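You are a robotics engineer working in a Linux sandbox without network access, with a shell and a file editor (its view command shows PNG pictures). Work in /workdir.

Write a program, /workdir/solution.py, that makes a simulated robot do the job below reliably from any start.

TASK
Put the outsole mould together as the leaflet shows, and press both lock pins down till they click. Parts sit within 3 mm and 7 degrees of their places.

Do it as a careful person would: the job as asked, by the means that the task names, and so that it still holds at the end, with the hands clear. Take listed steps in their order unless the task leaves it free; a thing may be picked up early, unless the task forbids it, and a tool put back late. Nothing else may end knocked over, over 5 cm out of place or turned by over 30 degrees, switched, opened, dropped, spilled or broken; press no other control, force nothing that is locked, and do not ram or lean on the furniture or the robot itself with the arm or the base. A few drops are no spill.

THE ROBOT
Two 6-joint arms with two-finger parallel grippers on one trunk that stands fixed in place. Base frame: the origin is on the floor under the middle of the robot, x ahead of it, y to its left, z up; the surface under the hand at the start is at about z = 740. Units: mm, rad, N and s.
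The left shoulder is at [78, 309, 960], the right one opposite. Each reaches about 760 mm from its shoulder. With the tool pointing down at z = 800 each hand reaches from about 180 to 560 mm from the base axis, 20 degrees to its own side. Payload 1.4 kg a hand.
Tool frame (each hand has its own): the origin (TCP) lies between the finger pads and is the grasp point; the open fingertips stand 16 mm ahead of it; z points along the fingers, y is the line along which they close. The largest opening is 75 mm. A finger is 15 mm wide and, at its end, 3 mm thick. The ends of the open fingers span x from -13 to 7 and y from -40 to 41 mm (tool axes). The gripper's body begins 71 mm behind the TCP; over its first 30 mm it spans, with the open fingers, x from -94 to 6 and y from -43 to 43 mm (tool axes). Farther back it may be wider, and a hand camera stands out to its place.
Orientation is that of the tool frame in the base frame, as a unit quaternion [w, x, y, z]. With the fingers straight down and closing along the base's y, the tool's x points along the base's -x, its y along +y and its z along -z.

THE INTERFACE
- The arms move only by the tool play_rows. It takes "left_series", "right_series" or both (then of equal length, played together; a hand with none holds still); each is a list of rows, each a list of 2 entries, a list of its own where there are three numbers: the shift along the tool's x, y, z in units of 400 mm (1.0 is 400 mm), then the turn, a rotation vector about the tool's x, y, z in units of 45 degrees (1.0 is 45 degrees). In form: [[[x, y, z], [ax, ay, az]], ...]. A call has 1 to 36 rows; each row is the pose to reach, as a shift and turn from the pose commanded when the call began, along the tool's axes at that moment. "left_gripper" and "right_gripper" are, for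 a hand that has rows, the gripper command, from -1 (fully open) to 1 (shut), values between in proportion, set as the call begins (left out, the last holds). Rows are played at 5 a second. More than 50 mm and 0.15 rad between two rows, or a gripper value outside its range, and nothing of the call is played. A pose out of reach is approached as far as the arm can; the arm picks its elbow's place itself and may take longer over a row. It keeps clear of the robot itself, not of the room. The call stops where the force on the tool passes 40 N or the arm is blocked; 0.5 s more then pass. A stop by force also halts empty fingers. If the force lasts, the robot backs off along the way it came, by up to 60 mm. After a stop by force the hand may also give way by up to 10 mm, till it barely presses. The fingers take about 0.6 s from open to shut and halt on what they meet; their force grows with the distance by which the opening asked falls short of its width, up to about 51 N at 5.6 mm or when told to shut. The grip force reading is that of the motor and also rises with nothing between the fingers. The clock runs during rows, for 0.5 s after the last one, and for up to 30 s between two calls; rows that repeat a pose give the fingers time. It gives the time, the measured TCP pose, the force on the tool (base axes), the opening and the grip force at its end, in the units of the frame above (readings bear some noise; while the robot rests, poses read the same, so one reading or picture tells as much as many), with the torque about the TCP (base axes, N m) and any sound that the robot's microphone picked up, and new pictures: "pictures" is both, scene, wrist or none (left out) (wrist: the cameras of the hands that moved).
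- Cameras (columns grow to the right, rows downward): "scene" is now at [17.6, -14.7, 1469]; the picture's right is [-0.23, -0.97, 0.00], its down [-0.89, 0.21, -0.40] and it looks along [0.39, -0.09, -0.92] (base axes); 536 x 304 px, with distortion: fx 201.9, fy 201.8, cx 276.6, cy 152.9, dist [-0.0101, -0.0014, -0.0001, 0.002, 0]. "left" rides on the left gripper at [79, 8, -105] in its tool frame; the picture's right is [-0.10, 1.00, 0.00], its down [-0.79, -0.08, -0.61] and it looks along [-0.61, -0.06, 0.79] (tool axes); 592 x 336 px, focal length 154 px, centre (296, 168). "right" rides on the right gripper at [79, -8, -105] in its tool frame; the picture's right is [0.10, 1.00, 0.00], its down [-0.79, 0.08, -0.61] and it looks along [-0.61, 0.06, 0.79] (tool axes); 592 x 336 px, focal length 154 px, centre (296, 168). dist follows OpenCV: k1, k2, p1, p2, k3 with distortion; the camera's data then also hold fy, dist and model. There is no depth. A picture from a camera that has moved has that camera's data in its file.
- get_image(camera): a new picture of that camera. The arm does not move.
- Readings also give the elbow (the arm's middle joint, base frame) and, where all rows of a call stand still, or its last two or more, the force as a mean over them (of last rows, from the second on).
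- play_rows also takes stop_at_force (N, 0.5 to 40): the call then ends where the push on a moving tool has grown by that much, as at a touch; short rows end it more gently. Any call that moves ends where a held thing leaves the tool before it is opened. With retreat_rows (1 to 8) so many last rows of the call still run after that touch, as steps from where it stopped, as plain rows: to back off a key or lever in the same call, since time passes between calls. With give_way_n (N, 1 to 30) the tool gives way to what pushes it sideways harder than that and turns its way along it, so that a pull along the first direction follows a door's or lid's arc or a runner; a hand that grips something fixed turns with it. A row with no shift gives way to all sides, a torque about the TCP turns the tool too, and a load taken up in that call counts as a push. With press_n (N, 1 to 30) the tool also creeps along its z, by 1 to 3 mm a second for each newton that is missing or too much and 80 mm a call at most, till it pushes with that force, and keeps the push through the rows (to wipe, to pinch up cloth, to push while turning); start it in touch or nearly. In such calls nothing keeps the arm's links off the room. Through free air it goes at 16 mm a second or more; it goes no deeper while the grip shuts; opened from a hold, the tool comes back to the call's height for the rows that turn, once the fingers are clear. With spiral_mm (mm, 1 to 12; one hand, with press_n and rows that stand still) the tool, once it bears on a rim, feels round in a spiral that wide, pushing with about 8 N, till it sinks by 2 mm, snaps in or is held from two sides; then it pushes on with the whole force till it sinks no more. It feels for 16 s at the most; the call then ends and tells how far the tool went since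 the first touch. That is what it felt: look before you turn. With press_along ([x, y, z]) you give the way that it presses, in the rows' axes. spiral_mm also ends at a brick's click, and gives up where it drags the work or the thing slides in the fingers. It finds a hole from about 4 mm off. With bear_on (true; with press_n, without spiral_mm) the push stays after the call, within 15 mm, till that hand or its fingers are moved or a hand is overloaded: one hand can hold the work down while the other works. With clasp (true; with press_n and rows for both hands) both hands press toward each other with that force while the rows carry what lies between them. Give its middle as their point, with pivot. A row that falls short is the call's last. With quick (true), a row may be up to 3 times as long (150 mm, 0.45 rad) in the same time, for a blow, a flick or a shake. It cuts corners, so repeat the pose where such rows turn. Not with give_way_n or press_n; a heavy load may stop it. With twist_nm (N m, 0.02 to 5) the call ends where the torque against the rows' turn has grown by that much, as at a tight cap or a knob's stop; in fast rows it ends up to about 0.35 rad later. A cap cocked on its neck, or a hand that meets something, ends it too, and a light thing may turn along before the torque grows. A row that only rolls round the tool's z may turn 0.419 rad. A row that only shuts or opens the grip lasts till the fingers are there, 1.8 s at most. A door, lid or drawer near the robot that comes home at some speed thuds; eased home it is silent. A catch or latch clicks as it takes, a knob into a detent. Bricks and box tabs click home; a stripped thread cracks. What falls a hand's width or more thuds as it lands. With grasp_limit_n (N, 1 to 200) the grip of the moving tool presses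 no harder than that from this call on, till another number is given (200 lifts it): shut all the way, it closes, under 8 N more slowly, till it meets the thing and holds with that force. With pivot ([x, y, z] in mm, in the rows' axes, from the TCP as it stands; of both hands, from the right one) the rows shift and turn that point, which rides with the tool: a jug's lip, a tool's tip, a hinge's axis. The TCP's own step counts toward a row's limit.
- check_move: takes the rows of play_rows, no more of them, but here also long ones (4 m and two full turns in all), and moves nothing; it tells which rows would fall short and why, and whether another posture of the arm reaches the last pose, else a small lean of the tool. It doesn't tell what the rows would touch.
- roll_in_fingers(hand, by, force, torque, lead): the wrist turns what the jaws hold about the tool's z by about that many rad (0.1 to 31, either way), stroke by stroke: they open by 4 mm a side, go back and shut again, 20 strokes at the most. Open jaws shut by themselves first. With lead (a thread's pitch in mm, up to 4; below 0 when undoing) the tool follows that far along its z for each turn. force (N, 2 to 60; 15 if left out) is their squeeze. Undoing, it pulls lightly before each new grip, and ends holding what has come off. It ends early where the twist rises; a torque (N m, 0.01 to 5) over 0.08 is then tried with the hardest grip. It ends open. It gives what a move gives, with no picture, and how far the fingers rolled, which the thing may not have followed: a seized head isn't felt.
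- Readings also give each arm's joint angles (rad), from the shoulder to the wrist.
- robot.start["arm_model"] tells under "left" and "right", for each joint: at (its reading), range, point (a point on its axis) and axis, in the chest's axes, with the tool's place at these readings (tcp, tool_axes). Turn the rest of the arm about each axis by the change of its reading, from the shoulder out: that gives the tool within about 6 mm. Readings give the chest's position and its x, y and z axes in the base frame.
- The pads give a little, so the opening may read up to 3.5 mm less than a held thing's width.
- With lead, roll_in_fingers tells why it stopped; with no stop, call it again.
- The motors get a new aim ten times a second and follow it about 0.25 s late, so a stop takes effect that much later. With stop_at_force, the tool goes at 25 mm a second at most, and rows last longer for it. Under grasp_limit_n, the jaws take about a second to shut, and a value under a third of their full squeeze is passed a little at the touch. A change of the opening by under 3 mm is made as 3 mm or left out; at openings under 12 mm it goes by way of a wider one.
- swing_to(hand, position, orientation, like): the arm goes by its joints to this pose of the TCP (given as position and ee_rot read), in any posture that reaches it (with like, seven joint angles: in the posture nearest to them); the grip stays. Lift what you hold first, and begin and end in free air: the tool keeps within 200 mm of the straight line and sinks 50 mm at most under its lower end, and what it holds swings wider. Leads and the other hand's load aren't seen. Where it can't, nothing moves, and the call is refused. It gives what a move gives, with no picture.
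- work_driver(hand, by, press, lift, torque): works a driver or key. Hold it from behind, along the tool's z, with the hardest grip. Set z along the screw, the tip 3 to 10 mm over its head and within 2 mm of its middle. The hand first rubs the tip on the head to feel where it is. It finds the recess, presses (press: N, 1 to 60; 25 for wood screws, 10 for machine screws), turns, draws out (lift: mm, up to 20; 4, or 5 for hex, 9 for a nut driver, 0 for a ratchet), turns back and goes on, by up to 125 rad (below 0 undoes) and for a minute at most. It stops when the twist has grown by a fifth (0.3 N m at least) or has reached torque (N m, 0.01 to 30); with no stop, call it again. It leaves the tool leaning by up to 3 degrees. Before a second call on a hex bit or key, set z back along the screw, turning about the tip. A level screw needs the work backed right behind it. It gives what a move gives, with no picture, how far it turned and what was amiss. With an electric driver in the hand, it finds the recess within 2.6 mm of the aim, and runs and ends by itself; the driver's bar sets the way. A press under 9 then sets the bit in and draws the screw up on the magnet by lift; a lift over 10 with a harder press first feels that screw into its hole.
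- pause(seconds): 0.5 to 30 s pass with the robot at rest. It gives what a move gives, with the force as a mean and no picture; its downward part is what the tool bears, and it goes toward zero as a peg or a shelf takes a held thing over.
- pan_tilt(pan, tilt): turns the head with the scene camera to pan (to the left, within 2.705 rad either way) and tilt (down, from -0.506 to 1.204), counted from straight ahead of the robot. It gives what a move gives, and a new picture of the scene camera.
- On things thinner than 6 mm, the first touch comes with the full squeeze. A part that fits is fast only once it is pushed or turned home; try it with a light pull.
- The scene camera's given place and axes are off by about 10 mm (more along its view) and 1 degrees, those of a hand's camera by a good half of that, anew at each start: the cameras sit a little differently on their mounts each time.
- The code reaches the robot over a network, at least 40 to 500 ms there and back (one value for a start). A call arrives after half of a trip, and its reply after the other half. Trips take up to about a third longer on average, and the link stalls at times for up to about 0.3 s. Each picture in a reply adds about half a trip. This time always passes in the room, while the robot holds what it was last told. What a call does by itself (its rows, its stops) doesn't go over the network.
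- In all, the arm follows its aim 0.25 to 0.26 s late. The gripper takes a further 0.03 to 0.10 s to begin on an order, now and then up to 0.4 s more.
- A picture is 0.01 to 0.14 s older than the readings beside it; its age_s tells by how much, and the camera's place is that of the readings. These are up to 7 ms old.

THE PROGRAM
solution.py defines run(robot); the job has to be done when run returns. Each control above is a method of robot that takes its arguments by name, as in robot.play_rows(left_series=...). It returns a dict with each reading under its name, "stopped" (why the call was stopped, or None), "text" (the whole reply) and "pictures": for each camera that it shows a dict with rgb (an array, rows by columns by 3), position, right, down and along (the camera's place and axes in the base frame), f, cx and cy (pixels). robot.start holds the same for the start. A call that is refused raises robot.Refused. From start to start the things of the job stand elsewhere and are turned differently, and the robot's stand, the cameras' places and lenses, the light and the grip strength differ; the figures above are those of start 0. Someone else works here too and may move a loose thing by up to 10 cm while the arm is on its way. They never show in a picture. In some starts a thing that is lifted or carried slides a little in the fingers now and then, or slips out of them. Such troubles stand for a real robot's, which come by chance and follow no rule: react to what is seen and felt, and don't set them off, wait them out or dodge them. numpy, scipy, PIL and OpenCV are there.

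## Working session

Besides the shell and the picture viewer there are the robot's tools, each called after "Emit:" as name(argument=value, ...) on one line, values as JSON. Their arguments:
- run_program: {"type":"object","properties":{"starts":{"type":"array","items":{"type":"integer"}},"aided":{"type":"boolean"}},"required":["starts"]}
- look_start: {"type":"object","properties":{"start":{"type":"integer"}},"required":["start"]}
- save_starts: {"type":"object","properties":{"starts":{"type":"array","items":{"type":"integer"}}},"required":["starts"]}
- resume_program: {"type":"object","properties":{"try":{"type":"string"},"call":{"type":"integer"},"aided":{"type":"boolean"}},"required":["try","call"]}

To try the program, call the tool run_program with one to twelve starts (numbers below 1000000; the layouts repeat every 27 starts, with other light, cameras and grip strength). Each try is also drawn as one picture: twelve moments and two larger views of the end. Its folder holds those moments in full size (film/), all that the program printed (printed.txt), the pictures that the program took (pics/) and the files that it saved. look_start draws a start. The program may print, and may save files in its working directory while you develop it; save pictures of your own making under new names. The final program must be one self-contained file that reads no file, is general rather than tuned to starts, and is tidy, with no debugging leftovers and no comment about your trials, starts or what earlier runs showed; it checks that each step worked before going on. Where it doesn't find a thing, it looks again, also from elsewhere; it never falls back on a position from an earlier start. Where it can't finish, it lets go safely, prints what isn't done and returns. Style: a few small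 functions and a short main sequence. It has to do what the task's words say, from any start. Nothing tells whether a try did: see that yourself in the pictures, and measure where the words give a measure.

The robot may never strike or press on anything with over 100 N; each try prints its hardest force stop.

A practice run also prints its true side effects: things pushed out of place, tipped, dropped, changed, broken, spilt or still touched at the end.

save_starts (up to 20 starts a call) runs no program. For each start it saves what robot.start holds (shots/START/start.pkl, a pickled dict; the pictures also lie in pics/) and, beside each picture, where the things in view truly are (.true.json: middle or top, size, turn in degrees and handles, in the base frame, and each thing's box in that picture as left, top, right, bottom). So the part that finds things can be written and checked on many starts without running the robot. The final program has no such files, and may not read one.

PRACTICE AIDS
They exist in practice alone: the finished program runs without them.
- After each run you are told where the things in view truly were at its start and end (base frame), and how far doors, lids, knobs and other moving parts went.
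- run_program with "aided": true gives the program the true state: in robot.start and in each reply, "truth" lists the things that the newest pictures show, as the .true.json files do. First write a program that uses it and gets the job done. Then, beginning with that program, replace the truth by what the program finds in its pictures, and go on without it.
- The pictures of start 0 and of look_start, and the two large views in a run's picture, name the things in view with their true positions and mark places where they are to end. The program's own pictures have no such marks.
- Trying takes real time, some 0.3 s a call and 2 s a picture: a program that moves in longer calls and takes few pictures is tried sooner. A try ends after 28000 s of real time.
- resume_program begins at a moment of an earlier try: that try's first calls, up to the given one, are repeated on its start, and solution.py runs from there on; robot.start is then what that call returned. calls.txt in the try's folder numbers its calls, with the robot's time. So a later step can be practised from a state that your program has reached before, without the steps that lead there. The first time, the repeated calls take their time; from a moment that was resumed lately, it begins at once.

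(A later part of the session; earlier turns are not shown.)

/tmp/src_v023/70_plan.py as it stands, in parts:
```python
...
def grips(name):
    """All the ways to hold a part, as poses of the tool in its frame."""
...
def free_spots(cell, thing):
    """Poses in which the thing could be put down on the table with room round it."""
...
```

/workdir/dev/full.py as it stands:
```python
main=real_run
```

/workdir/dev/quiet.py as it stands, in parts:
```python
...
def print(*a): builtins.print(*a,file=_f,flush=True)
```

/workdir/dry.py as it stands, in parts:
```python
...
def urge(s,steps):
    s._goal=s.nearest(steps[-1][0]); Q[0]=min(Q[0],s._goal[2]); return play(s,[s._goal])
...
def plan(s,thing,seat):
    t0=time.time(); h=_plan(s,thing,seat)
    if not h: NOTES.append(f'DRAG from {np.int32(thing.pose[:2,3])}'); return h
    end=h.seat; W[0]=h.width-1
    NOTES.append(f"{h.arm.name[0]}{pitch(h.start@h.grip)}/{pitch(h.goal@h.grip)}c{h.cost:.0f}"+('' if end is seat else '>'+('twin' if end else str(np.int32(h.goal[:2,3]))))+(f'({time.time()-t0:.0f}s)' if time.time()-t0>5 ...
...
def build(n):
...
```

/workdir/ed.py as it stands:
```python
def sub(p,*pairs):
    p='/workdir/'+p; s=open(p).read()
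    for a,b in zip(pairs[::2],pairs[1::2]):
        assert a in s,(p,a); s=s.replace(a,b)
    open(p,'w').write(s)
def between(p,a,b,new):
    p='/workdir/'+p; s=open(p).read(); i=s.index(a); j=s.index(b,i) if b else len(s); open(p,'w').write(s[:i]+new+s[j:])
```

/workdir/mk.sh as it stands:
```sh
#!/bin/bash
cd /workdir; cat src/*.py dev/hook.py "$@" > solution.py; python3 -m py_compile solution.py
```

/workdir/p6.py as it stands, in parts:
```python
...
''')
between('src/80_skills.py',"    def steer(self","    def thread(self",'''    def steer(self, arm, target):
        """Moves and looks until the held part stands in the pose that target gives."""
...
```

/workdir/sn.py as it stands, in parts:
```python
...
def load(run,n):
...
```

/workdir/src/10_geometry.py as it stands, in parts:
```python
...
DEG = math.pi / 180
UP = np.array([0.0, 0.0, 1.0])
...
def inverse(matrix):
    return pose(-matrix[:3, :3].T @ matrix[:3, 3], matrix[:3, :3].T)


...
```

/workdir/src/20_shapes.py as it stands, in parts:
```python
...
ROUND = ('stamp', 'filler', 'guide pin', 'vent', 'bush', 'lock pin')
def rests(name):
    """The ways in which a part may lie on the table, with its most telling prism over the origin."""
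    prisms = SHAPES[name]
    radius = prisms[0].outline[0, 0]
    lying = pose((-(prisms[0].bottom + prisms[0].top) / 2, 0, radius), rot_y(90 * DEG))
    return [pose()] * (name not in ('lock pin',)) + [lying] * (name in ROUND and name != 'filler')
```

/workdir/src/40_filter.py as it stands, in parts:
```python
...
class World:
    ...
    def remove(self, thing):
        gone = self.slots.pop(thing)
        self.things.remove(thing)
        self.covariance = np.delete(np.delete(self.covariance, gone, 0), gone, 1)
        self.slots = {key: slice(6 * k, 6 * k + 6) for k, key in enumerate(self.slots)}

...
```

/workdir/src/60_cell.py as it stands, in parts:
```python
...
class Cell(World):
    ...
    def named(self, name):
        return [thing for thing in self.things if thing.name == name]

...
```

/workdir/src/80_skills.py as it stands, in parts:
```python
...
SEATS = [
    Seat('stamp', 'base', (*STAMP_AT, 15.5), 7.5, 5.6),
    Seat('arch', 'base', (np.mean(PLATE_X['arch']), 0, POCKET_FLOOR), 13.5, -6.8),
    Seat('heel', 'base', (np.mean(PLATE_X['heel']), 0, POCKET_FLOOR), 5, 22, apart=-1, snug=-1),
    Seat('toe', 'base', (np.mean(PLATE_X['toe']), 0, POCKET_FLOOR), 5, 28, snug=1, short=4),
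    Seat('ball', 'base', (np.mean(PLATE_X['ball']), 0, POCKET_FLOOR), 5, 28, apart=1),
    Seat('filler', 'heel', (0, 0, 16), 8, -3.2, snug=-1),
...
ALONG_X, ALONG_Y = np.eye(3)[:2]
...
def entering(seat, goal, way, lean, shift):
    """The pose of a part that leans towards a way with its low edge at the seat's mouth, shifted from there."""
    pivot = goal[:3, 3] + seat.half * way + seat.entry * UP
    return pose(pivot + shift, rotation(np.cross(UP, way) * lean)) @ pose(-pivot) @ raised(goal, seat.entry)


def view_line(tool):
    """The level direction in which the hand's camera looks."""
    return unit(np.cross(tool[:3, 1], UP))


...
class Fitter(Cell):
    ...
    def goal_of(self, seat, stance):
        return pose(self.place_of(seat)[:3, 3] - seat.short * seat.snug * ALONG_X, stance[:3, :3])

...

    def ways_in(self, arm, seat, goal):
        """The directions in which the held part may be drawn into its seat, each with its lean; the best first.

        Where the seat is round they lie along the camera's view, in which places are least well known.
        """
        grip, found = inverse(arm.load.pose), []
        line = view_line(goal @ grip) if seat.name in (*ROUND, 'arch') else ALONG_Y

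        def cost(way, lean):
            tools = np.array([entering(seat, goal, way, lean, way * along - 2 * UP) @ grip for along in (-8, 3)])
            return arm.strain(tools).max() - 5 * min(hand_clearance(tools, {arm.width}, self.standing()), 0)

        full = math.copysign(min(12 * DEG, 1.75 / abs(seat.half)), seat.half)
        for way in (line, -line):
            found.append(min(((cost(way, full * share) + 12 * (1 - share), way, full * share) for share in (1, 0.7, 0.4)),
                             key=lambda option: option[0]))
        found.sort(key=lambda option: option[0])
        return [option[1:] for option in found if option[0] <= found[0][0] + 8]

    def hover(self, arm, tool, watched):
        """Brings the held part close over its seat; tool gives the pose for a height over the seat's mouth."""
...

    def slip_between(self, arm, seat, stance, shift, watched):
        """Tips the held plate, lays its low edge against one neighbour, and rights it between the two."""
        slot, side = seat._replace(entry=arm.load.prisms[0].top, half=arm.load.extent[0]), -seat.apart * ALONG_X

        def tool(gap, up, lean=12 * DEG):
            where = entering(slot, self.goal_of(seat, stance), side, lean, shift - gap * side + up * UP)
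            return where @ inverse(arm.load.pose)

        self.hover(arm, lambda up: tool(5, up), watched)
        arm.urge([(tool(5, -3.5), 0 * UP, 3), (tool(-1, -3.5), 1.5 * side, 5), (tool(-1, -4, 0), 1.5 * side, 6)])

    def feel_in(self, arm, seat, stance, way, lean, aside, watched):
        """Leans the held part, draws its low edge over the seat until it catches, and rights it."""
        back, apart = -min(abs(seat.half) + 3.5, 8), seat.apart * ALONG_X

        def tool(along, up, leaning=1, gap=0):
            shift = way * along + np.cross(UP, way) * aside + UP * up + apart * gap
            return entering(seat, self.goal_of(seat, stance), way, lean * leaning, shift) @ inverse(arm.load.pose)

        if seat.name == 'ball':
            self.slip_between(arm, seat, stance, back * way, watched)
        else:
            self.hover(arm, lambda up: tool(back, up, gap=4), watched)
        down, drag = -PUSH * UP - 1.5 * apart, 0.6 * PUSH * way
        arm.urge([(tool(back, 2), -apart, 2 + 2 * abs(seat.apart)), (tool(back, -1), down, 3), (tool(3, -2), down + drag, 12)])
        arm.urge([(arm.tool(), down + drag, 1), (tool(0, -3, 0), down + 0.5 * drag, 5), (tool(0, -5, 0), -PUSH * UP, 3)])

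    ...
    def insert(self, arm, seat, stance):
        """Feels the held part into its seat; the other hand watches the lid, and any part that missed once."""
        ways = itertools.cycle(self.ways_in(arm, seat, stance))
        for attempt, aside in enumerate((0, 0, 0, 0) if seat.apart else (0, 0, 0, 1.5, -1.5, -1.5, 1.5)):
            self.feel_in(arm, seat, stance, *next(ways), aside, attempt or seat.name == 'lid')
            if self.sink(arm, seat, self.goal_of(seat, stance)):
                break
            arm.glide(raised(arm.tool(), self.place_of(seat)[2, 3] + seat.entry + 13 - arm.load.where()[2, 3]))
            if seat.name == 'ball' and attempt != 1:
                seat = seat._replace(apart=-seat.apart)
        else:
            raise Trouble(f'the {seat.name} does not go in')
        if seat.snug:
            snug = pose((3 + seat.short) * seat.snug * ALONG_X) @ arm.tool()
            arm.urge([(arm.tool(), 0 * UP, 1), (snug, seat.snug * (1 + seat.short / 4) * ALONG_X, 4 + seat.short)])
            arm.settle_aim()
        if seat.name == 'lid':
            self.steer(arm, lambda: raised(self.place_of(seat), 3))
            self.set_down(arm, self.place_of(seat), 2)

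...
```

```bash
cd /workdir; cat ed.py; cat an.py; cat > e.py <<'EOF'
from ed import *
p='src/80_skills.py'
sub(p,"""POCKET_FLOOR), 5, 28, apart=1),""","""POCKET_FLOOR), 5, 28),""")
between(p,"    def ways_in(","        def cost(way, lean):",'''    def ways_in(self, arm, seat, goal, line, full):
        """The directions along a line in which the held part may be drawn into a seat, best first, each with its lean."""
        grip, found = inverse(arm.load.pose), []

''')
sub(p,"""        full = math.copysign(min(12 * DEG, 1.75 / abs(seat.half)), seat.half)
""","")
between(p,"    def slip_between(","    def feel_in(",'''    def slip_between(self, arm, seat, stance, shift, attempt):
        """Tips the held plate, lays its low edge against one neighbour, and rights it between the two."""
        slot = seat._replace(entry=arm.load.prisms[0].top, half=arm.load.extent[0])
        sides = self.ways_in(arm, slot, stance, ALONG_X, 12 * DEG)
        side, tip = sides[attempt // 2 % len(sides)]

        def tool(gap, up, lean=tip):
            where = entering(slot, self.goal_of(seat, stance), side, lean, shift - gap * side + up * UP)
            return where @ inverse(arm.load.pose)

        self.hover(arm, lambda up: tool(5, up), attempt)
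        arm.urge([(tool(5, -3.5), 0 * UP, 3), (tool(-1, -3.5), 1.5 * side, 5), (tool(-1, -4, 0), 1.5 * side, 6)])

''')
sub(p,"way, lean, aside, watched):","way, lean, aside, attempt):",
"back * way, watched)","back * way, attempt)",
"tool(back, up, gap=4), watched)","tool(back, up, gap=4), attempt or seat.name == 'lid')",
"""        \"\"\"Feels the held part into its seat; the other hand watches the lid, and any part that missed once.\"\"\"
        ways = itertools.cycle(self.ways_in(arm, seat, stance))
        for attempt, aside in enumerate((0, 0, 0, 0) if seat.apart else (0, 0, 0, 1.5, -1.5, -1.5, 1.5)):
            self.feel_in(arm, seat, stance, *next(ways), aside, attempt or seat.name == 'lid')
""","""        \"\"\"Feels the held part into its seat; the other hand watches the lid, and any part that missed once.

        Into a round seat it is drawn along the camera's view, in which places are least well known.
        \"\"\"
        line = view_line(stance @ inverse(arm.load.pose)) if seat.name in (*ROUND, 'arch') else ALONG_Y
        lean = math.copysign(min(12 * DEG, 1.75 / abs(seat.half)), seat.half)
        ways = itertools.cycle(self.ways_in(arm, seat, stance, line, lean))
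        for attempt, aside in enumerate((0, 0, 0, 0) if seat.name in ('heel', 'ball') else (0, 0, 0, 1.5, -1.5, -1.5, 1.5)):
            self.feel_in(arm, seat, stance, *next(ways), aside, attempt)
""",
"""            if seat.name == 'ball' and attempt != 1:
                seat = seat._replace(apart=-seat.apart)
""","")
EOF
python3 e.py; cat core.py; python3 dry.py "ball toe" 2 6 8 11
```

```text
def sub(p,*pairs):
    p='/workdir/'+p; s=open(p).read()
    for a,b in zip(pairs[::2],pairs[1::2]):
        assert a in s,(p,a); s=s.replace(a,b)
    open(p,'w').write(s)
def between(p,a,b,new):
    p='/workdir/'+p; s=open(p).read(); i=s.index(a); j=s.index(b,i) if b else len(s); open(p,'w').write(s[:i]+new+s[j:])
import sys,re
for run in sys.argv[1:]:
    print('##',run); cur=None; out=[]; n0=0
    for l in open(f'/workdir/runs/{run}/out.txt'):
        m=re.match(r'\[(\d+)\] (.*)',l)
        if not m: out.append(l.strip()[:100]); continue
        n,t=int(m[1]),m[2]
        if t.startswith('===== done'):
            e=re.search(r'err \[(.*?)\].*tilt (\d+)',t); continue
        if t.startswith('====='): out.append(f"\n{n}:{re.sub(r' t [0-9.]+','',t[6:])}")
        elif t.startswith('== plan'):
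            h=re.search(r'\| (\w) c([\d.]+) w(\d+) p(\S+).*-> (\w+)',t); out.append(f'{h[1]}c{float(h[2]):.0f}w{h[3]}p{h[4]}'+('>T' if h[5]=='None' else ''))
        elif t.startswith('== sunk'): out.append('ok' if 'True' in t else f'x@{n}')
        elif t.startswith('== seated False'): out.append(f'UNSEATED@{n}')
        elif t.startswith('== slid'): out.append(f'slid@{n}')
        elif t.startswith('TROUBLE'): out.append(f'<{n} {t[8:60]}>')
        elif t.startswith('== drag '): out.append(f'DRAG@{n}')
        elif t.startswith('STOPPED'): out.append(f'STOP@{n}')
        elif t.startswith('== catch'): out.append(f'catch@{n}')
        elif t.startswith('== caught'): out.append(re.sub(r'.*\] (?=[GVL])','',t))
        elif t.startswith('== pressed'): out.append(f'pressed@{n} '+t.split()[2]+' '+re.sub(r'.*tilt \d+','',t))
        elif t.startswith('SOUND heard'): out.append(f'({t[13:30]})')
    print(' '.join(out).replace(' \n',' | '))
import glob,pickle,sys,time
for f in sorted(glob.glob('/workdir/src/*.py')): exec(compile(open(f).read(),f,'exec'))
from mont import mont
np.set_printoptions(precision=2,suppress=True,linewidth=190)
def drawview(world,view,things,scale=2,gain=1.3,meas=False):
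    im=cv2.resize(np.clip(view.rgb[...,::-1]*gain,0,255).astype(np.uint8),None,fx=scale,fy=scale,interpolation=cv2.INTER_CUBIC)
    for t in things:
        rows,tones=world.visible_edges(view,t) if t else world.finger_edges(view)
        if not len(rows): continue
        px=view.pixels(rows[:,0]); r,n,o,c,s=world.measure(view,t,world.covariance,0)
        for (x,y),oo,cc in zip(px,o,c):
            cv2.circle(im,(int(((x+.5)*scale-.5)*16),int(((y+.5)*scale-.5)*16)),12,(0,255,0) if cc>.3 and abs(oo)<1 else (0,0,255),-1,cv2.LINE_AA,4)
    return im
def robot2world(B): return pose((0,0,-740),rot_z(90*DEG))@pose((-B[0],-B[1]-12,0))
2 [497 110] toe l35/35c7 q-1.0 | bal r40/40c11 q-1.1
6 [547 -39] toe r20/20c14>[210 -39] r25/25c6 q-1.1 | bal r-15/-15c11 q-0.8
8 [447  10] toe r10/10c5 | bal r35/35c8
11 [547  60] toe r35/35c8 q-0.9 | bal r5/5c16>[ 210 -205](38s) l40/40c11
```

```bash
cd /workdir; ./mk.sh dev/full.py
```

```text
(no output)
```

Emit:
run_program(starts=[14,15,16,8], aided=true)

```text
start 14: the simulator could not run this start; take another

start 15: the simulator could not run this start; take another

start 16: the program ran to its end; ended at 1871 s after 882 calls; force stops 1, the hardest at 40 N; side effects: none; picture: runs/072_start16/film.png
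truly, at the start (base frame, mm): heel tread plate middle [552.0, -337.0, 752.0], turned 50.0 degrees; arch tread plate middle [338.0, -368.0, 747.0], turned 172.0 degrees; ball tread plate middle [476.0, -514.0, 747.0], turned -14.0 degrees; toe tread plate middle [285.0, -446.0, 747.0], turned -61.0 degrees; heel filler middle [370.0, -282.0, 745.0], turned 8.0 degrees; mould frame middle [277.0, -96.0, 751.0], turned -80.0 degrees; mould lid middle [296.0, 127.0, 755.0], turned 172.0 degrees; guide pin middle [517.0, 235.0, 782.0], turned -90.0 degrees; air vent middle [303.0, 235.0, 776.0], turned -90.0 degrees; guide pin middle [477.0, 235.0, 782.0], turned -90.0 degrees; air vent middle [269.0, 235.0, 776.0], turned -90.0 degrees; pouring bush middle [343.0, 235.0, 779.0], turned -90.0 degrees; lock pin middle [306.0, 292.0, 750.0], turned -93.0 degrees; lock pin middle [573.0, 45.0, 750.0], turned 3.0 degrees
truly, at the end (base frame, mm): mould frame middle [446.0, -90.0, 779.0], turned -90.0 degrees; mould lid middle [446.0, -90.0, 805.0], turned -90.0 degrees; guide pin middle [447.0, 4.0, 780.0], turned -148.0 degrees; air vent middle [446.0, -147.0, 800.0], turned -136.0 degrees; guide pin middle [447.0, -184.0, 780.0], turned -146.0 degrees; air vent middle [446.0, -23.0, 800.0], turned -89.0 degrees; pouring bush middle [447.0, -54.0, 803.0], turned -135.0 degrees; lock pin middle [447.0, 29.0, 786.0], turned 179.0 degrees; lock pin middle [447.0, -209.0, 786.0], turned 169.0 degrees; yellow sandal middle [327.0, 495.0, 760.0], turned -5.0 degrees; shoe box lid flap middle [402.0, 580.0, 741.0], turned to 0.0 degrees (shut 90.0, open 0.0); buckle pack middle [477.0, 495.0, 751.0], turned -82.0 degrees; shoe box right lid wing middle [281.0, 673.0,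 741.0], turned to 0.0 degrees (shut 90.0, open 0.0); shoe box lid middle [402.0, 676.0, 741.0], turned to 0.0 degrees (shut 90.0, open 0.0); shoe box left lid wing middle [523.0, 673.0, 741.0], turned to 0.0 degrees (shut 90.0, open 0.0); shoe box back wall middle [402.0, 777.0, 741.0], turned to -0.0 degrees (shut 90.0, open 0.0)
truly, parts that move: shoe box lid flap turns from 90 (shut) to 0 (open) degrees: 0 at the start, 0 to 0 on the way, 0 at the end; shoe box right back ear turns from 90 (shut) to 0 (open) degrees: 0 at the start, 0 to 0 on the way, 0 at the end; shoe box back wall turns from 90 (shut) to 0 (open) degrees: -0 at the start, -0 to -0 on the way, -0 at the end; shoe box lid turns from 90 (shut) to 0 (open) degrees: 0 at the start, 0 to 0 on the way, 0 at the end; shoe box left lid wing turns from 90 (shut) to 0 (open) degrees: 0 at the start, 0 to 0 on the way, 0 at the end; shoe box right lid wing turns from 90 (shut) to 0 (open) degrees: 0 at the start, 0 to 0 on the way, 0 at the end

start 8: the simulator could not run this start; take another
```

```bash
cd /workdir; ls runs | tail -8; ls runs/072_start16 | grep -v '^o[0-9]'; python3 an.py 072_start16; cat runs/072_start16/printed.txt
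```

```text
068_start8
069_start10
070_start10
071_start10
072_start14
072_start15
072_start16
072_start8
calls.txt
check.pkl
film
film.png
kin.pkl
log.pkl
out.txt
pics
printed.txt
snap.pkl
solution.py
## 072_start16

53:0 stamp rc11w11p0/0 ok | 92:1 arch rc5w37p5/5 ok | 124:2 heel rc11w44p0/0 ok | 160:3 toe rc5w32p-5/-5 ok | 194:4 ball rc10w59p5/5 ok | 231:5 filler rc3w24p10/10 ok | 271:6 guide pin lc6w10p40/40 ok | 303:7 guide pin lc2w10p15/15 slid@318 x@328 slid@334 STOP@342 <343 the left arm fell short: stopped in row 13 (left han> lc2w10p15/15 ok | 436:8 frame rc5w7p0/0 ok | 473:9 lid rc7w12p0/0 x@510 ok | 546:10 bush lc4w24p20/20 G(-94,0,40)t1  | 603:11 vent rc6w13p35/35 V(57,-0,60)t0y-136 G(94,-0,40)t1  | 639:12 vent lc5w13p15/15 G(-94,0,40)t0 V(-67,0,61)t1y-89  | 708:13 lock pin rc18w20p-35/56 slid@740 V(57,-0,60)t0y-136 G(94,-0,40)t1 L(119,-1,44)t0  | 774:14 lock pin lc13w20p-30/60 G(-94,0,40)t0 V(-67,0,60)t0y-89 L(-118,0,43)t2  | 825:mend (snap) pressed@849 True  V(57,-0,60)t0y-136 G(94,-0,40)t0 L(119,-0,16)t1  (snap) pressed@873 True  G(-94,0,40)t0 V(-67,-1,60)t0y-89 L(-119,0,16)t1  | 873:mend
```

```bash
cd /workdir; ls -la runs/072_start14 runs/072_start15 runs/072_start8 | head -40; for s in 14 15 8; do tail -n 3 runs/072_start$s/out.txt 2>/dev/null | cut -c1-200; done; cat lg.sh; W=230 ./lg.sh 072_start16 303 436
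```

```text
runs/072_start14:
total 36340
drwxr-xr-x   4 agent agent  12288 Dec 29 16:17 .
drwxr-xr-x 100 agent agent   4096 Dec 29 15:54 ..
drwxr-xr-x   2 agent agent  36864 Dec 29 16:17 .link
-rw-r--r--   1 agent agent 171608 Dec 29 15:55 o0024.jpg
-rw-r--r--   1 agent agent 154345 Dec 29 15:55 o0026.jpg
-rw-r--r--   1 agent agent 151245 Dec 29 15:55 o0028.jpg
-rw-r--r--   1 agent agent 157581 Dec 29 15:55 o0030.jpg
-rw-r--r--   1 agent agent 152028 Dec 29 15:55 o0032.jpg
-rw-r--r--   1 agent agent 170282 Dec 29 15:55 o0034.jpg
-rw-r--r--   1 agent agent 139600 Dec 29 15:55 o0037.jpg
-rw-r--r--   1 agent agent 120206 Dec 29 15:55 o0039.jpg
-rw-r--r--   1 agent agent 171890 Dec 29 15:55 o0042.jpg
-rw-r--r--   1 agent agent 165480 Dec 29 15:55 o0044.jpg
-rw-r--r--   1 agent agent 157059 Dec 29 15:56 o0046.jpg
-rw-r--r--   1 agent agent 167241 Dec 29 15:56 o0048.jpg
-rw-r--r--   1 agent agent 152835 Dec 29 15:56 o0050.jpg
-rw-r--r--   1 agent agent 135569 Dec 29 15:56 o0053.jpg
-rw-r--r--   1 agent agent 141466 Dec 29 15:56 o0055.jpg
-rw-r--r--   1 agent agent 133216 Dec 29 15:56 o0057.jpg
-rw-r--r--   1 agent agent 130524 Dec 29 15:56 o0060.jpg
-rw-r--r--   1 agent agent 127990 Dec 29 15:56 o0062.jpg
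-rw-r--r--   1 agent agent 127555 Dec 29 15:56 o0066.jpg
-rw-r--r--   1 agent agent 131314 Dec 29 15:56 o0068.jpg
-rw-r--r--   1 agent agent 160730 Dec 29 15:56 o0070.jpg
-rw-r--r--   1 agent agent 158011 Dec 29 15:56 o0073.jpg
-rw-r--r--   1 agent agent 152598 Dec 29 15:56 o0078.jpg
-rw-r--r--   1 agent agent 160752 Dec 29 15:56 o0082.jpg
-rw-r--r--   1 agent agent 173445 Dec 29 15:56 o0086.jpg
-rw-r--r--   1 agent agent 170417 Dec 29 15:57 o0089.jpg
-rw-r--r--   1 agent agent 151347 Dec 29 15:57 o0091.jpg
-rw-r--r--   1 agent agent 141989 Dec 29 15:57 o0093.jpg
-rw-r--r--   1 agent agent 140857 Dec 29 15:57 o0097.jpg
-rw-r--r--   1 agent agent 139305 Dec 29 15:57 o0099.jpg
-rw-r--r--   1 agent agent 139374 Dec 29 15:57 o0104.jpg
-rw-r--r--   1 agent agent 138216 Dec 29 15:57 o0106.jpg
-rw-r--r--   1 agent agent 137313 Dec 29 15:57 o0110.jpg
-rw-r--r--   1 agent agent 136698 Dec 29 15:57 o0112.jpg
-rw-r--r--   1 agent agent 159723 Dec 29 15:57 o0114.jpg
[804]  urge lag [1.9 -3.5 -4.1] [-0.6 -0.2 0.1] F [2.6 -1.6 23.3] T [121.2 -5.6 89.6] V(58,-0,60)t0y-134 G(94,-0,40)t0 L(119,-0,16)t0 
[805]  urge lag [-1.4 3.3 4.7] [1.2 0.5 -0.1] F [1.3 -2.8 0.1] T [119.8 -2.3 94.3] V(58,-0,60)t0y-134 G(94,-0,40)t0 L(119,-0,16)t0 
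[807]  glide err [0.5 -0.5 -2.8] [-0.1 -0.1 0.1] F [-0.9 0.9 -0.9] T [119.8 -2.6 129.6]
[724] ===== 13 lock pin t 1787.4
[726] look l [-349. -161. 64.] inn [1. -0.7 -0.7] bas82 rac76 loc83 fra28 lid75 q3 0.4 | 
[726]  recognise [-369. -175. 0.] lock pin@26:0.62 lock pin@-98:0.44 lock pin@123:0.30 -> lock pin [-388.7 -228.8 10.1] yaw 70.0 up [19.6 53.8] true err [-1.4 -2.7 0. ] yaw 160 tilt 90
[692] ===== 14 lock pin t 1634.0
[695] look l [-442. 34. 64.] inn [1.2 1.7 -2.1] rac85 q3 -0.2 | 
[695]  recognise [-417. 29. 0.] lock pin@132:0.59 lock pin@57:0.26 lock pin@-116:0.24 -> lock pin [-454. -11.2 10.1] yaw 45.0 up [40.5 40.5] true err [-1.4 -0.3 0. ] yaw -43 tilt 90
#!/bin/bash
# lg.sh run from to [pattern to drop]
awk -v a=$2 -v b=$3 -F'[][]' '$2>=a && $2<=b' /workdir/runs/$1/out.txt | grep -vE "${4:-glide err}" | sed -E 's/ leads \[.*//; s/ (lid|rac|fra|ven|bus|gui|loc)[0-9]+\b/&/g' | cut -c1-${W:-190}
[303] look r [84. 35. 97.] inn [0.6 -0.2 -0.1] bas80 lid84 rac78 gui90 sta83 arc91 hee86 toe81 bal82 fil63 q3 -0.2 | 
[303] == seated True guide pin [93.5 -0.1 12.1] yaw 29.7 up [0.3 -1.1] true err [-0.6 -0.6 -0.4] yaw -46 tilt 0
[303] ===== done guide pin [94. 0. 12.] yaw 0.0 up [0. -0.] true err [-0.3 -0. -0.5] yaw -46 tilt 0
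[303] ===== 7 guide pin t 648.2
[303] == plan guide pin [-324.9 69.4 14. ] yaw 90.0 up [0.2 -0. ] true err [-0.1 -0.6 -0.5] yaw 0 tilt 0 | l c2.4 w10 p15/15 y90/60 o22 tilt0.00 -> guide pin [-94. -0. 12.] 0.0s
[306] look l [-326. 69. 105.] inn [1.6 0.9 0.3] bas89 lid100 rac98 gui68 loc87 hee78 q3 -0.1 | 
[308] look l [-326. 67. 87.] inn [-0.8 0.2 0.1] bas83 lid100 rac95 gui96 loc91 hee61 q3 -0.1 | 
[310] look l [-325. 66. 68.] inn [0.2 -0.2 -0.1] bas81 lid94 rac97 gui87 loc95 q3 -0.0 | 
[313]  grip 0 moved [-0.2 0. 0. ] w 9.0 T [-325. 66.3 68.4]
[314] look l [-325. 66. 68.] inn [0.3 -0.2 -0.3] bas81 lid97 rac96 gui98 loc96 q3 -0.0 | guide pin [-325.2 69.2 13.8] up [0.2 0. ] yaw 90.1 err [-0.4 -0.7 -0.7]
[316] look l [-325. 65. 95.] inn [0.1 0. -0.3] bas89 lid100 rac99 gui81 loc87 hee78 q3 -0.1 | guide pin [-325.3 66.6 39.6] up [0.1 0.7] yaw 90.4 err [-0.5 -2. -0.9]
[316] == feel guide pin [-0.5 -0.9] 12 0 goal [-94. -0. 12.]
[318] look l [-95. -5. 112.] inn [0.7 -0.2 0.9] bas95 rac93 gui59 loc95 fra90 sta87 arc87 hee80 toe76 bal82 fil79 q3 0.0 | guide pin [-88. 7.1 59. ] up [-6.1 -10.4] yaw 60.1 err [-0.3 -0.9 -2.1]
[318] == slid [-2.3 -0.2 -1.8] [-0.5 -1.4 0.2] guide pin [-87.3 8. 61.6] up [-6.5 -11.7] yaw 60.1 err [0.3 -0.6 0.4]
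[321] look l [-98. -7. 92.] inn [-0.6 0.6 -0.5] bas94 lid100 rac96 gui64 loc91 fra88 sta92 arc87 hee83 toe80 bal85 fil74 q3 0.0 | guide pin [-91. 4.3 40.6] up [-5.9 -9.9] yaw 59.9 err [-0.1 -0.5 0.6]
[324] look l [-98. -5. 81.] inn [-0.2 -0.1 -1.1] bas94 lid97 rac98 gui84 loc87 fra83 sta65 arc88 hee84 toe79 bal87 fil73 q3 0.1 | guide pin [-90.8 6.4 30. ] up [-6.2 -10. ] yaw 60.0 err [-0. -0.4 0.9]
[325]  urge lag [-0.5 -1.8 -6.4] [-0.7 -0.1 -0.1] F [3.8 6.5 -0.4] guide pin [-96. -5.2 20.5] up [-6.1 -9.6] yaw 60.0 err [-2.2 -3.7 -2.6] 
[326]  urge lag [-2.5 -5.3 -6.4] [-1. 1. -0.2] F [-0.1 -2.2 2.2] guide pin [-97.4 -6.2 16.5] up [1. 1.] yaw 59.8 err [-2.2 -3.7 -1. ] 
[328] look l [-97. -7. 71.] inn [0.1 0. 0.1] bas95 lid100 rac93 gui61 loc92 fra87 sta90 arc86 hee78 toe71 bal82 fil73 q3 -0.3 | guide pin [-96.8 -5.4 18.1] up [0.5 0.8] yaw 59.8 err [-1.8 -3. 0.6]
[328] == sunk False [-2.8 -5.4 6.1] true err [-1.8 -3. 0.6] yaw -33 tilt 6
[329] == feel guide pin [0.5 0.9] 8 0 goal [-94. -0. 12.]
[330] == watch [(array([6., -71., 113.]), 44, 256, 89, 60)]
[333] look r [7. -72. 112.] inn [0.3 -0.1 -0. ] bas82 lid72 rac64 gui89 gui91 fra62 sta71 arc84 hee68 toe72 bal74 fil54 q3 1.0 | guide pin [-95.4 -1.6 41.8] up [1.1 2.1] yaw 60.0 err [-0.1 -0.6 0.3]
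[334] look l [-96. -3. 95.] inn [-0.3 -0.7 -0.7] bas97 lid99 rac89 gui82 loc91 fra91 sta81 arc98 hee90 toe87 bal88 fil77 q3 -0.7 | guide pin [-96.3 -2.9 40.4] up [1.1 2.4] yaw 59.6 err [-1.1 -1.7 -1.1]
[334] == slid [-4.2 -0.1 2.4] [0.4 -5.8 0.3] guide pin [-96.3 -2.9 40.4] up [1.1 2.4] yaw 59.6 err [-1.1 -1.7 -1.1]
[339] look l [-97. -6. 82.] inn [-2.5 -3.4 -1.1] bas94 lid88 rac88 gui50 loc86 fra86 sta64 arc97 hee97 toe73 bal90 fil67 q3 -1.0 | guide pin [-100.9 -11. 27.1] up [4.6 8. ] yaw 60.0 err [0.1 -0.1 -1.7]
[341] look l [-95. -2. 87.] inn [-0.8 -0. -0.3] bas92 lid90 rac83 gui55 loc84 fra84 sta94 arc98 hee93 toe78 bal88 fil82 q3 -1.1 | guide pin [-98.6 -6.2 31.8] up [4.1 6.9] yaw 60.0 err [0.1 -0.8 -1.9]
[342] STOPPED stopped in row 13 (left hand): the force on the tool passed its limit at 40 N (the readings are from after the stop); the commanded pose is now the me
[343] TROUBLE the left arm fell short: stopped in row 13 (left hand): the force on the tool passed its limit at 40 N (the readings are from after the stop); the commanded pose is now the measured one
[343] == recover 8.4
[350] look l [-277. -40. 76.] inn [0.4 0.8 0.4] bas95 lid90 rac96 ven100 bus95 gui68 fra95 q3 0.3 | guide pin [-276.3 -36.1 21.7] up [-0.2 -1.1] yaw 59.4 err [1.3 2.4 -4.8]
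[351]  urge lag [-0.4 -2.3 -2.6] [-0.3 0.3 0. ] F [0.2 0.1 3.2] guide pin [-280.7 -42.6 -4.1] up [0.3 0.3] yaw 59.5 err [1.1 2.6 -4.6] 
[353]  grip 16.7 moved [0. 0. 0.] w 16.5 T [-280.9 -44.5 51.5]
[356] look l [-280. -44. 82.] inn [0.1 0.4 0. ] bas94 lid93 rac96 ven100 bus100 gui66 fra95 q3 0.3 | 
[358] look l [-255. -12. 54.] inn [0.3 0.4 0.5] bas88 lid86 rac87 bus98 fra87 q3 -0.3 | 
[358]  recognise [-270. -41. 0.] guide pin@-0:0.60 -> None
[360] look l [-278. -40. 68.] inn [-0. -0.5 0.5] bas89 lid87 rac90 ven47 bus97 loc61 arc84 hee84 fil63 q3 0.7 | 
[362] look l [-300. -83. 174.] inn [0.3 0.4 -0.9] bas98 lid94 rac91 ven99 ven100 bus100 loc78 fra97 q3 0.2 | 
[364] look l [-259. -16. 69.] inn [-0.8 -0.4 -0.1] bas95 lid84 rac94 ven100 ven86 bus94 loc48 fra81 q3 0.3 | 
[368] look r [-265. -22. 75.] inn [0.3 -0.8 -0.9] bas25 lid90 rac83 ven85 ven98 bus93 loc66 q3 -0.4 | 
[372] look l [-402. -144. 173.] inn [0.5 -0.1 -0.2] bas98 lid99 rac95 ven100 ven97 bus97 loc93 fra91 q3 0.4 | 
[374] look l [-382. 44. 164.] inn [-0. 0.3 0.4] bas92 lid100 rac96 q3 0.0 | 
[376] look l [-221. 58. 166.] inn [-0.4 0. 0.3] bas92 lid100 rac91 loc84 fra100 hee94 fil85 q3 -0.2 | 
[378] look l [-105. -174. 175.] inn [-0. 0.2 -0.8] bas99 lid95 rac92 fra98 q3 -0.1 | 
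[381] look r [221. -113. 175.] inn [-0.4 1.2 0.1] bas95 lid87 fra99 q3 0.1 | 
[383] look r [-108. 82. 70.] inn [1.9 0.4 -0.4] bas79 lid71 rac62 loc75 hee56 fil68 q3 -0.3 | 
[387] look l [-116. 90. 73.] inn [0.3 0.2 1. ] bas92 loc87 sta65 arc69 hee82 toe75 bal84 fil81 q3 -0.3 | 
[390] look r [380. -52. 173.] inn [-1. 0.3 -0.1] bas89 q3 -0.3 | 
[392] look r [270. 52. 164.] inn [0.3 0.7 0.1] bas73 gui86 toe91 bal90 q3 -0.1 | 
[394] look r [90. 45. 171.] inn [-0.4 -0.1 -0.4] bas78 lid90 rac82 gui83 fra90 sta100 arc90 hee88 toe82 bal100 fil92 q3 -0.5 | 
[396] look r [-23. 36. 165.] inn [-0.7 -1. -0.6] bas68 lid89 rac84 fra80 sta85 arc90 hee77 bal90 fil89 q3 -0.4 | 
[400] look l [-123. 86. 71.] inn [-1. -0.6 -0.8] bas83 lid83 loc77 fra79 hee81 bal57 fil70 q3 -0.3 | 
[402] look l [-245. 1. 59.] inn [1.7 0.5 0.8] bas87 lid86 rac88 loc41 fra83 q3 -0.1 | 
[402]  recognise [-266. -41. 0.] guide pin@-0:0.73 -> guide pin [-280.9 -45.8 0. ] yaw 0.0 up [0. 0.] true err [0.8 -1.8 -0.5] yaw -38 tilt 0
[402] == plan guide pin [-281.7 -44.9 -0. ] yaw 0.0 up [-0. -0.] true err [0. -0.9 -0.5] yaw -38 tilt 0 | l c2.4 w10 p15/15 y75/60 o22 tilt0.00 -> guide pin [-94. -0. 12.] 0.0s
[404] look l [-283. -48. 89.] inn [-0.5 0.4 -0.4] bas94 lid91 rac90 ven100 bus98 loc71 fra80 gui64 q3 0.5 | 
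[406] look l [-283. -48. 72.] inn [-0.3 0.2 -0.3] bas95 lid88 rac88 ven100 bus98 loc78 fra77 hee82 gui75 q3 0.5 | 
[408] look l [-284. -48. 55.] inn [-0. -0.2 -0. ] bas93 lid85 rac88 ven100 bus97 loc86 fra72 hee85 gui83 q3 0.5 | 
[411]  grip 0 moved [-0.1 -0.1 0.2] w 8.7 T [-283.7 -48. 54.8]
[412] look l [-283. -48. 55.] inn [0.3 -0.1 -0.1] bas92 lid85 rac87 ven100 bus99 loc80 fra74 hee85 gui64 q3 0.5 | guide pin [-282.3 -44.6 0.1] up [-0.1 -0.1] yaw 74.8 err [-0.6 -0.6 -0.4]
[414] look l [-283. -48. 83.] inn [0.5 -0.2 -0.6] bas95 lid90 rac90 ven100 bus100 loc80 fra82 gui87 q3 0.5 | guide pin [-282.2 -44.3 29. ] up [-0.1 0. ] yaw 74.6 err [-0.6 -0.3 0.5]
[414] == feel guide pin [-0.5 -0.9] 12 0 goal [-94. -0. 12.]
[416] look l [-100. -5. 111.] inn [-0.3 0.1 0.2] bas96 lid100 rac90 loc89 fra89 sta97 arc90 hee84 toe78 bal90 fil77 gui81 q3 0.0 | guide pin [-92.5 8.4 58.9] up [-5.9 -10.5] yaw 60.1 err [0.4 -0.6 -0.2]
[419] look l [-100. -5. 94.] inn [-0.7 0.5 -0.3] bas94 lid100 rac95 loc90 fra85 sta85 arc91 hee86 toe78 bal86 fil78 gui66 q3 0.1 | guide pin [-92.3 7.5 42.2] up [-6. -10.2] yaw 60.3 err [-0.4 -0.4 0.1]
[424] look l [-96. -6. 83.] inn [0.3 -0.2 0.1] bas93 lid100 rac98 loc81 fra85 sta83 arc90 hee86 toe71 bal81 fil72 gui82 q3 0.1 | guide pin [-88.5 6.5 30.9] up [-6.1 -10.2] yaw 59.9 err [0.3 -0.4 -0.2]
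[425]  urge lag [1.2 -1.2 -5.8] [-0.2 -0.1 -0.2] F [3.4 3.7 0.4] guide pin [-94.3 -4.1 21.1] up [-6.1 -10.1] yaw 59.9 err [-0.5 -3.9 -1.9] 
[426]  urge lag [-1.4 -2.2 -10.2] [-0.5 0.7 -0.1] F [2.3 1.7 2.1] guide pin [-96. -2.8 12.8] up [0.7 0.5] yaw 59.9 err [-2. -1.5 -0.7] 
[427]  urge lag [-1.7 -2.3 0.9] [-0.8 0.6 -0.1] F [0.3 -1.8 5.5] guide pin [-96.2 -3. 10.8] up [0.6 0.8] yaw 59.9 err [-2.2 -1.6 -1.7] 
[429] look l [-97. -5. 67.] inn [0.1 0.2 -0. ] bas93 lid100 rac95 loc92 fra84 sta83 arc88 hee79 toe83 bal86 fil72 gui71 q3 -0.3 | guide pin [-95.3 -2.7 12.5] up [0.4 0.6] yaw 59.8 err [-1.3 -1.4 0. ]
[429] == sunk True [-1.3 -2.7 0.5] true err [-1.3 -1.4 0. ] yaw -54 tilt 3
[430]  grip 16.7 moved [-0.2 0.1 -0.2] w 16.8 T [-97.1 -5.3 66.7]
[433] look l [-98. -6. 95.] inn [0.3 0.4 0.7] bas96 lid100 rac93 loc95 fra86 sta89 arc93 hee72 toe83 bal91 fil81 gui96 q3 -0.3 | 
[436] look r [-109. 18. 107.] inn [-0.6 0.5 1.2] bas86 lid89 rac86 loc68 arc92 hee75 fil88 gui58 q3 -0.2 | 
[436] == seated True guide pin [-94.6 -2. 12. ] yaw 59.4 up [1.5 2.1] true err [-0.2 -1. -0.5] yaw -54 tilt 0
[436] ===== done guide pin [-94. -0. 12.] yaw 0.0 up [0. -0.] true err [-0.3 -0. -0.5] yaw -54 tilt 0
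[436] ===== 8 frame t 973.0
```

```bash
cd /workdir; for s in 14 15 8 16; do echo $s; stat -c '%y %n' runs/072_start$s/out.txt runs/072_start$s/o00[0-2]*.jpg | head -2; ls runs/072_start$s | grep -v '^o[0-9]' | tr '\n' ' '; ls -A runs/072_start$s/.link 2>/dev/null | wc -l; done; ls -la runs/072_start14/.link | tail -5; free -m; df -h /workdir /tmp; du -sh runs; dmesg 2>/dev/null | tail -3; cat /sys/fs/cgroup/memory.events /sys/fs/cgroup/memory.peak /sys/fs/cgroup/memory.max 2>/dev/null
```

```text
14
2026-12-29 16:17:51.306042709 +0000 runs/072_start14/out.txt
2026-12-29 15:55:14.830715429 +0000 runs/072_start14/o0024.jpg
out.txt pics printed.txt solution.py 1619
15
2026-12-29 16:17:44.782042434 +0000 runs/072_start15/out.txt
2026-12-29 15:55:19.062360145 +0000 runs/072_start15/o0024.jpg
out.txt pics printed.txt solution.py 1455
8
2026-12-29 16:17:46.722042516 +0000 runs/072_start8/out.txt
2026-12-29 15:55:16.661985572 +0000 runs/072_start8/o0024.jpg
out.txt pics printed.txt solution.py 1393
16
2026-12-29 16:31:52.554078191 +0000 runs/072_start16/out.txt
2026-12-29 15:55:16.547960057 +0000 runs/072_start16/o0024.jpg
calls.txt check.pkl film film.png kin.pkl log.pkl out.txt pics printed.txt snap.pkl solution.py 0
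-rw-r--r-- 1 agent agent   120 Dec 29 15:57 call97
-rw-r--r-- 1 agent agent   343 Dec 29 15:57 call98
-rw-r--r-- 1 agent agent   120 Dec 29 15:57 call99
-rw-r--r-- 1 agent agent     5 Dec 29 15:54 pid
-rw-r--r-- 1 agent agent     0 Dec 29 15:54 up
               total        used        free      shared  buff/cache   available
Mem:            3984         400        3186          13         650        3584
Swap:              0           0           0
Filesystem      Size  Used Avail Use% Mounted on
/dev/vda        252G   12G   70G  15% /
/dev/vda        252G   12G   70G  15% /
11G	runs
```

```bash
cd /workdir; python3 an.py 072_start14 072_start15 072_start8
```

```text
## 072_start14

53:0 stamp rc7w11p40/40 ok | 89:1 arch lc6w37p35/35 ok | 129:2 heel rc13w43p0/0>T lc8w43p30/30 ok | 201:3 toe rc7w32p35/35 ok | 236:4 ball rc11w58p45/45 slid@259 slid@264 slid@274 ok | 282:5 filler lc11w24p35/35 ok | 328:6 guide pin lc5w10p40/40 slid@343 ok | 360:7 guide pin lc4w10p35/35 ok | 397:8 frame rc10w7p40/40 ok | 434:9 lid lc8w36p30/30 ok | 481:10 bush lc5w24p30/30 G(-94,0,40)t0  | 521:11 vent lc5w13p35/35 V(59,1,60)t2y-134 G(94,-0,40)t0  | 565:12 vent lc5w13p25/25 G(-94,0,40)t1 V(-67,0,60)t0y-164  | 612:13 lock pin lc19w20p50/50>T rc8w20p-35/56 slid@655 slid@659 slid@664 V(58,-0,60)t0y-134 G(94,-0,40)t0 L(119,-0,43)t0  | 703:14 lock pin lc16w7p0/0>T lc12w20p-25/66 G(-94,0,40)t0 V(-67,0,60)t0y-165 L(-119,0,43)t1  | 781:mend (snap)
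## 072_start15

39:0 stamp rc4w11p30/30 ok | 80:1 arch rc20w37p40/40>T slid@97 rc6w37p30/30 ok | 137:2 heel rc24w43p50/50>T lc11w44p40/40 <178 the heel is not between the fingers> lc15w43p15/15>T lc10w44p40/40 <213 the heel is not where it was> rc11w43p40/40 ok | 254:3 toe rc6w32p20/20 slid@286 ok | 294:4 ball rc14w34p30/30>T rc9w58p30/30 ok | 353:5 filler rc6w24p35/35 ok | 392:6 guide pin lc9w10p55/55 ok | 426:7 guide pin lc5w10p35/35 ok | 463:8 frame rc15w59p-5/-5>T rc7w7p30/30 ok | 528:9 lid lc8w12p10/10>T rc5w36p30/30 ok | 600:10 bush lc6w24p35/35 G(-94,-1,40)t3  | 638:11 vent lc8w13p45/45 V(59,-3,62)t2y-135 G(95,-1,40)t3  | 680:12 vent lc6w13p35/35 G(-93,-1,40)t3 V(-65,-1,60)t1y-150  | 724:13 lock pin
## 072_start8

59:0 stamp rc4w11p20/20 ok | 94:1 arch rc6w37p20/20 ok | 129:2 heel rc11w43p-10/-10>T lc6w43p20/20 ok | 225:3 toe rc5w32p10/10 ok | 259:4 ball rc8w59p35/35 ok | 292:5 filler rc5w24p25/25 ok | 329:6 guide pin lc4w10p25/25 ok | 364:7 guide pin lc2w10p10/10 slid@379 ok | 397:8 frame rc6w7p15/15 ok | 438:9 lid lc3w12p15/15 ok | 491:10 bush lc3w24p10/10 G(-95,1,40)t3  | 526:11 vent lc4w13p20/20 slid@551 V(57,-0,61)t2y-180 G(93,-0,40)t2  | 567:12 vent lc4w13p6/5 G(-95,-1,40)t3 V(-68,-1,61)t2y133  | 603:13 lock pin lc15w20p15/15>T slid@620 rc8w20p-35/56 slid@651 V(58,-0,60)t0y180 G(94,-0,40)t0 L(119,-1,42)t1  | 692:14 lock pin
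```

```bash
cd /workdir; cat > t28.py <<'EOF'
from dry import *
import resource
for n in ('stamp','heel','arch','ball','toe','filler','guide pin','frame','lid','bush','vent','lock pin'): print(n,len(grips(n).tools),end='; ')
print(resource.getrusage(0).ru_maxrss/1000)
c,B=build(8)
t=c.named('lock pin')[0]
for x in c.things[:]:
    if x.name in('heel','arch','ball','toe','frame','lid','stamp','filler'): c.remove(x)
for t in c.named('lock pin'):
    t0=time.time(); sp=list(free_spots(c,t,rests('lock pin')[0])); print(len(sp),time.time()-t0)
    h=c.plan(t,SEATS[13]); print(NOTES,time.time()-t0,resource.getrusage(0).ru_maxrss/1000)
EOF
python3 t28.py; cat src/30_vision.py | head -120
```

```text
stamp 273; heel 5922; arch 7812; ball 9954; toe 2772; filler 42; guide pin 903; frame 3906; lid 1134; bush 273; vent 273; lock pin 966; 152.656


# ---------------------------------------------------------------- pictures

FINGER_RIDGE = np.array([(6.9, 3.05, 14), (7, 7.4, -11), (7.3, 23.7, -50)])
FINGER_BACK = np.array([(-12.8, 0.92, 13), (-42.6, 0.92, -34)])
FINGER_END = np.array([(6.9, 0.9, 16.1), (6.9, 1.8, 16.1)])
FINGER_OUTLINE = np.array([*FINGER_END, *FINGER_RIDGE, (9, 24, -72), (-55, 0, -56), *FINGER_BACK[::-1]])
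BODY_FRONT = np.array([(7, -52, -56), (7, 52, -56), (25, 62, -95), (25, -62, -95)])
BODY = np.array(list(itertools.product((-94, 25), (-52, 52), (-62, -160))))
GREYS = ('pale', 'paper', 'steel')
TABLE_FRONT, TABLE_END = -240, 488


def finger_points(points, width, side):
    return (np.asarray(points, float) + (0, width / 2, 0)) * (1, side, 1)


def ramp(values, low, high):
    return np.clip((values - low) / (high - low), 0, 1).astype(np.float32)


def sampled(image, pixels):
    pixels = np.float32(pixels)
    return cv2.remap(image, pixels[..., 0], pixels[..., 1], cv2.INTER_CUBIC, borderMode=cv2.BORDER_REPLICATE)


def hidden(points, eye, things):
    """Which of the points one of the things hides from the eye."""
    covered, rays = np.zeros(len(points), bool), unit(points - eye)
    for thing in things:
        back = inverse(thing.where())
        near = norm(np.cross(rays, moved(thing.where(), thing.middle) - eye), axis=1) < norm(thing.extent)
        for prism in thing.prisms if near.any() else ():
            covered[near] |= prism.hides(moved(back, points[near]), moved(back, eye))
    return covered


class View:
    """A picture from a hand's camera, with its colours judged against the table's."""

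    def __init__(self, arm, picture):
        self.arm, self.focal = arm, picture['f']
        self.centre = np.array([picture['cx'], picture['cy']]) - 0.5
        self.rgb = cv2.GaussianBlur(np.float32(picture['rgb']), (0, 0), 0.6)
        self.size = np.array(self.rgb.shape[1::-1])
        self.place()
        logs = np.log(self.rgb + 6)
        colour = np.dstack([logs[..., 0] - logs[..., 1], logs[..., 1] - logs[..., 2], logs[..., 1]])
        warm, yellow, light = np.moveaxis(colour - self.table_colour(colour), -1, 0)
        lit = ramp(light, -2.0, -1.4)
        self.tones = {
            'green': ramp(-warm, 0.15, 0.45),
            'pale': ramp(-yellow - warm, 0.08, 0.25) * ramp(warm, -0.4, -0.25) * lit,
            'paper': ramp(-yellow - warm, 0.04, 0.12) * ramp(light, -0.5, -0.25),
            'steel': ramp(-yellow - warm, 0, 0.2) * ramp(warm, -0.4, -0.25),
            'yellow': ramp(yellow, 0.15, 0.5) * ramp(yellow - warm, 0, 0.25),
            'brown': ramp(warm + yellow, 0.08, 0.24) * ramp(warm, 0.03, 0.1) * ramp(yellow - warm, -0.6, -0.3) * lit,
            'copper': ramp(warm, 0.25, 0.45),
            'red': ramp(warm - yellow, 0.4, 0.9),
            'dark': 1 - ramp(light, -1.3, -0.6)}

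    def place(self):
        """Takes over the filter's present idea of the camera's pose."""
        self.tool, self.mount = self.arm.tool(), self.arm.mount()
        self.camera = self.tool @ self.mount
        mask = np.zeros(self.size[::-1], np.uint8)
        for arm in (self.arm, self.arm.other):
            fingers = [finger_points(FINGER_OUTLINE, arm.width, side) for side in (-1, 1)]
            for part in fingers + [BODY_FRONT if arm is self.arm else BODY]:
                corners = moved(arm.tool(), part)
                if arm is self.arm:
                    cv2.fillPoly(mask, [np.int32(np.round(self.pixels(corners)))], 1)
                elif moved(inverse(self.camera), corners)[:, 2].min() > 20:
                    cv2.fillPoly(mask, [cv2.convexHull(np.int32(np.round(self.pixels(corners))))], 1)
        self.open = cv2.dilate(mask, np.ones((5, 5), np.uint8)) == 0

    def table_colour(self, colour):
        """The commonest colour where the table should be; its hue is kept from picture to picture."""
        rows, columns = np.mgrid[4:self.size[1]:6, 4:self.size[0]:6]
        spots = self.on_level(np.dstack([columns, rows]), 0)
        seen = colour[rows, columns][self.open[rows, columns] & (np.abs(spots[..., 0] + 80) < 450)
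                                     & (np.abs(spots[..., 1] + 40) < 190)]
        hue = self.arm.table_hue
        if hue is None:
            hue = np.median(seen[seen[:, 2] > np.percentile(seen[:, 2], 40), :2], 0)
        alike = seen[norm(seen[:, :2] - hue, axis=1) < 0.08]
        if len(alike) > 150:
            self.arm.table_hue = np.median(alike[:, :2], 0)
            self.arm.table_light = np.percentile(alike[:, 2], 65)
        return np.float32([*self.arm.table_hue, self.arm.table_light])

    def pixels(self, points):
        local = moved(inverse(self.camera), points)
        return local[..., :2] / np.maximum(local[..., 2:], 1) * self.focal + self.centre

    def on_level(self, pixels, height):
        """Where the rays through the pixels meet the level plane at this height."""
        rays = np.concatenate([(pixels - self.centre) / self.focal, np.ones_like(pixels[..., :1])], -1)
        rays = rays @ self.camera[:3, :3].T
        return self.camera[:3, 3] + rays * (height - self.camera[2, 3]) / np.minimum(rays[..., 2:], -0.01)

    def inside(self, pixels):
        return ((pixels > 3) & (pixels < self.size - 4)).all(-1)

    def shows(self, points):
        """Which points lie in the picture and are not behind the gripper."""
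        pixels = self.pixels(points)
        shown = self.inside(pixels)
        shown[shown] = self.open[tuple(np.int32(np.round(pixels[shown])).T[::-1])]
        return shown

    def edge_offsets(self, pixels, normals, tone, spread):
        """How far along each normal the likeliest edge lies, and how clear it is (0 to 1).

        tone is the colour expected on the inner side, or None for an edge of any colours.
        """
        reach = min(2.5 * spread.max() + 1, 16)
        steps = np.arange(-reach - 2, reach + 2.01, 0.5)
        lines = pixels[:, None] + normals[:, None] * steps[:, None]Traceback (most recent call last):
  File "/workdir/t28.py", line 8, in <module>
    if x.name in('heel','arch','ball','toe','frame','lid','stamp','filler'): c.remove(x)
                                                                             ~~~~~~~~^^^
  File "/workdir/src/40_filter.py", line 116, in remove
    self.covariance = np.delete(np.delete(self.covariance, gone, 0), gone, 1)
                                ~~~~~~~~~^^^^^^^^^^^^^^^^^^^^^^^^^^
    raise IndexError(
        f"index {obj} is out of bounds for axis {axis} with "
        f"size {N}")
IndexError: index 0 is out of bounds for axis 0 with size 0
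```

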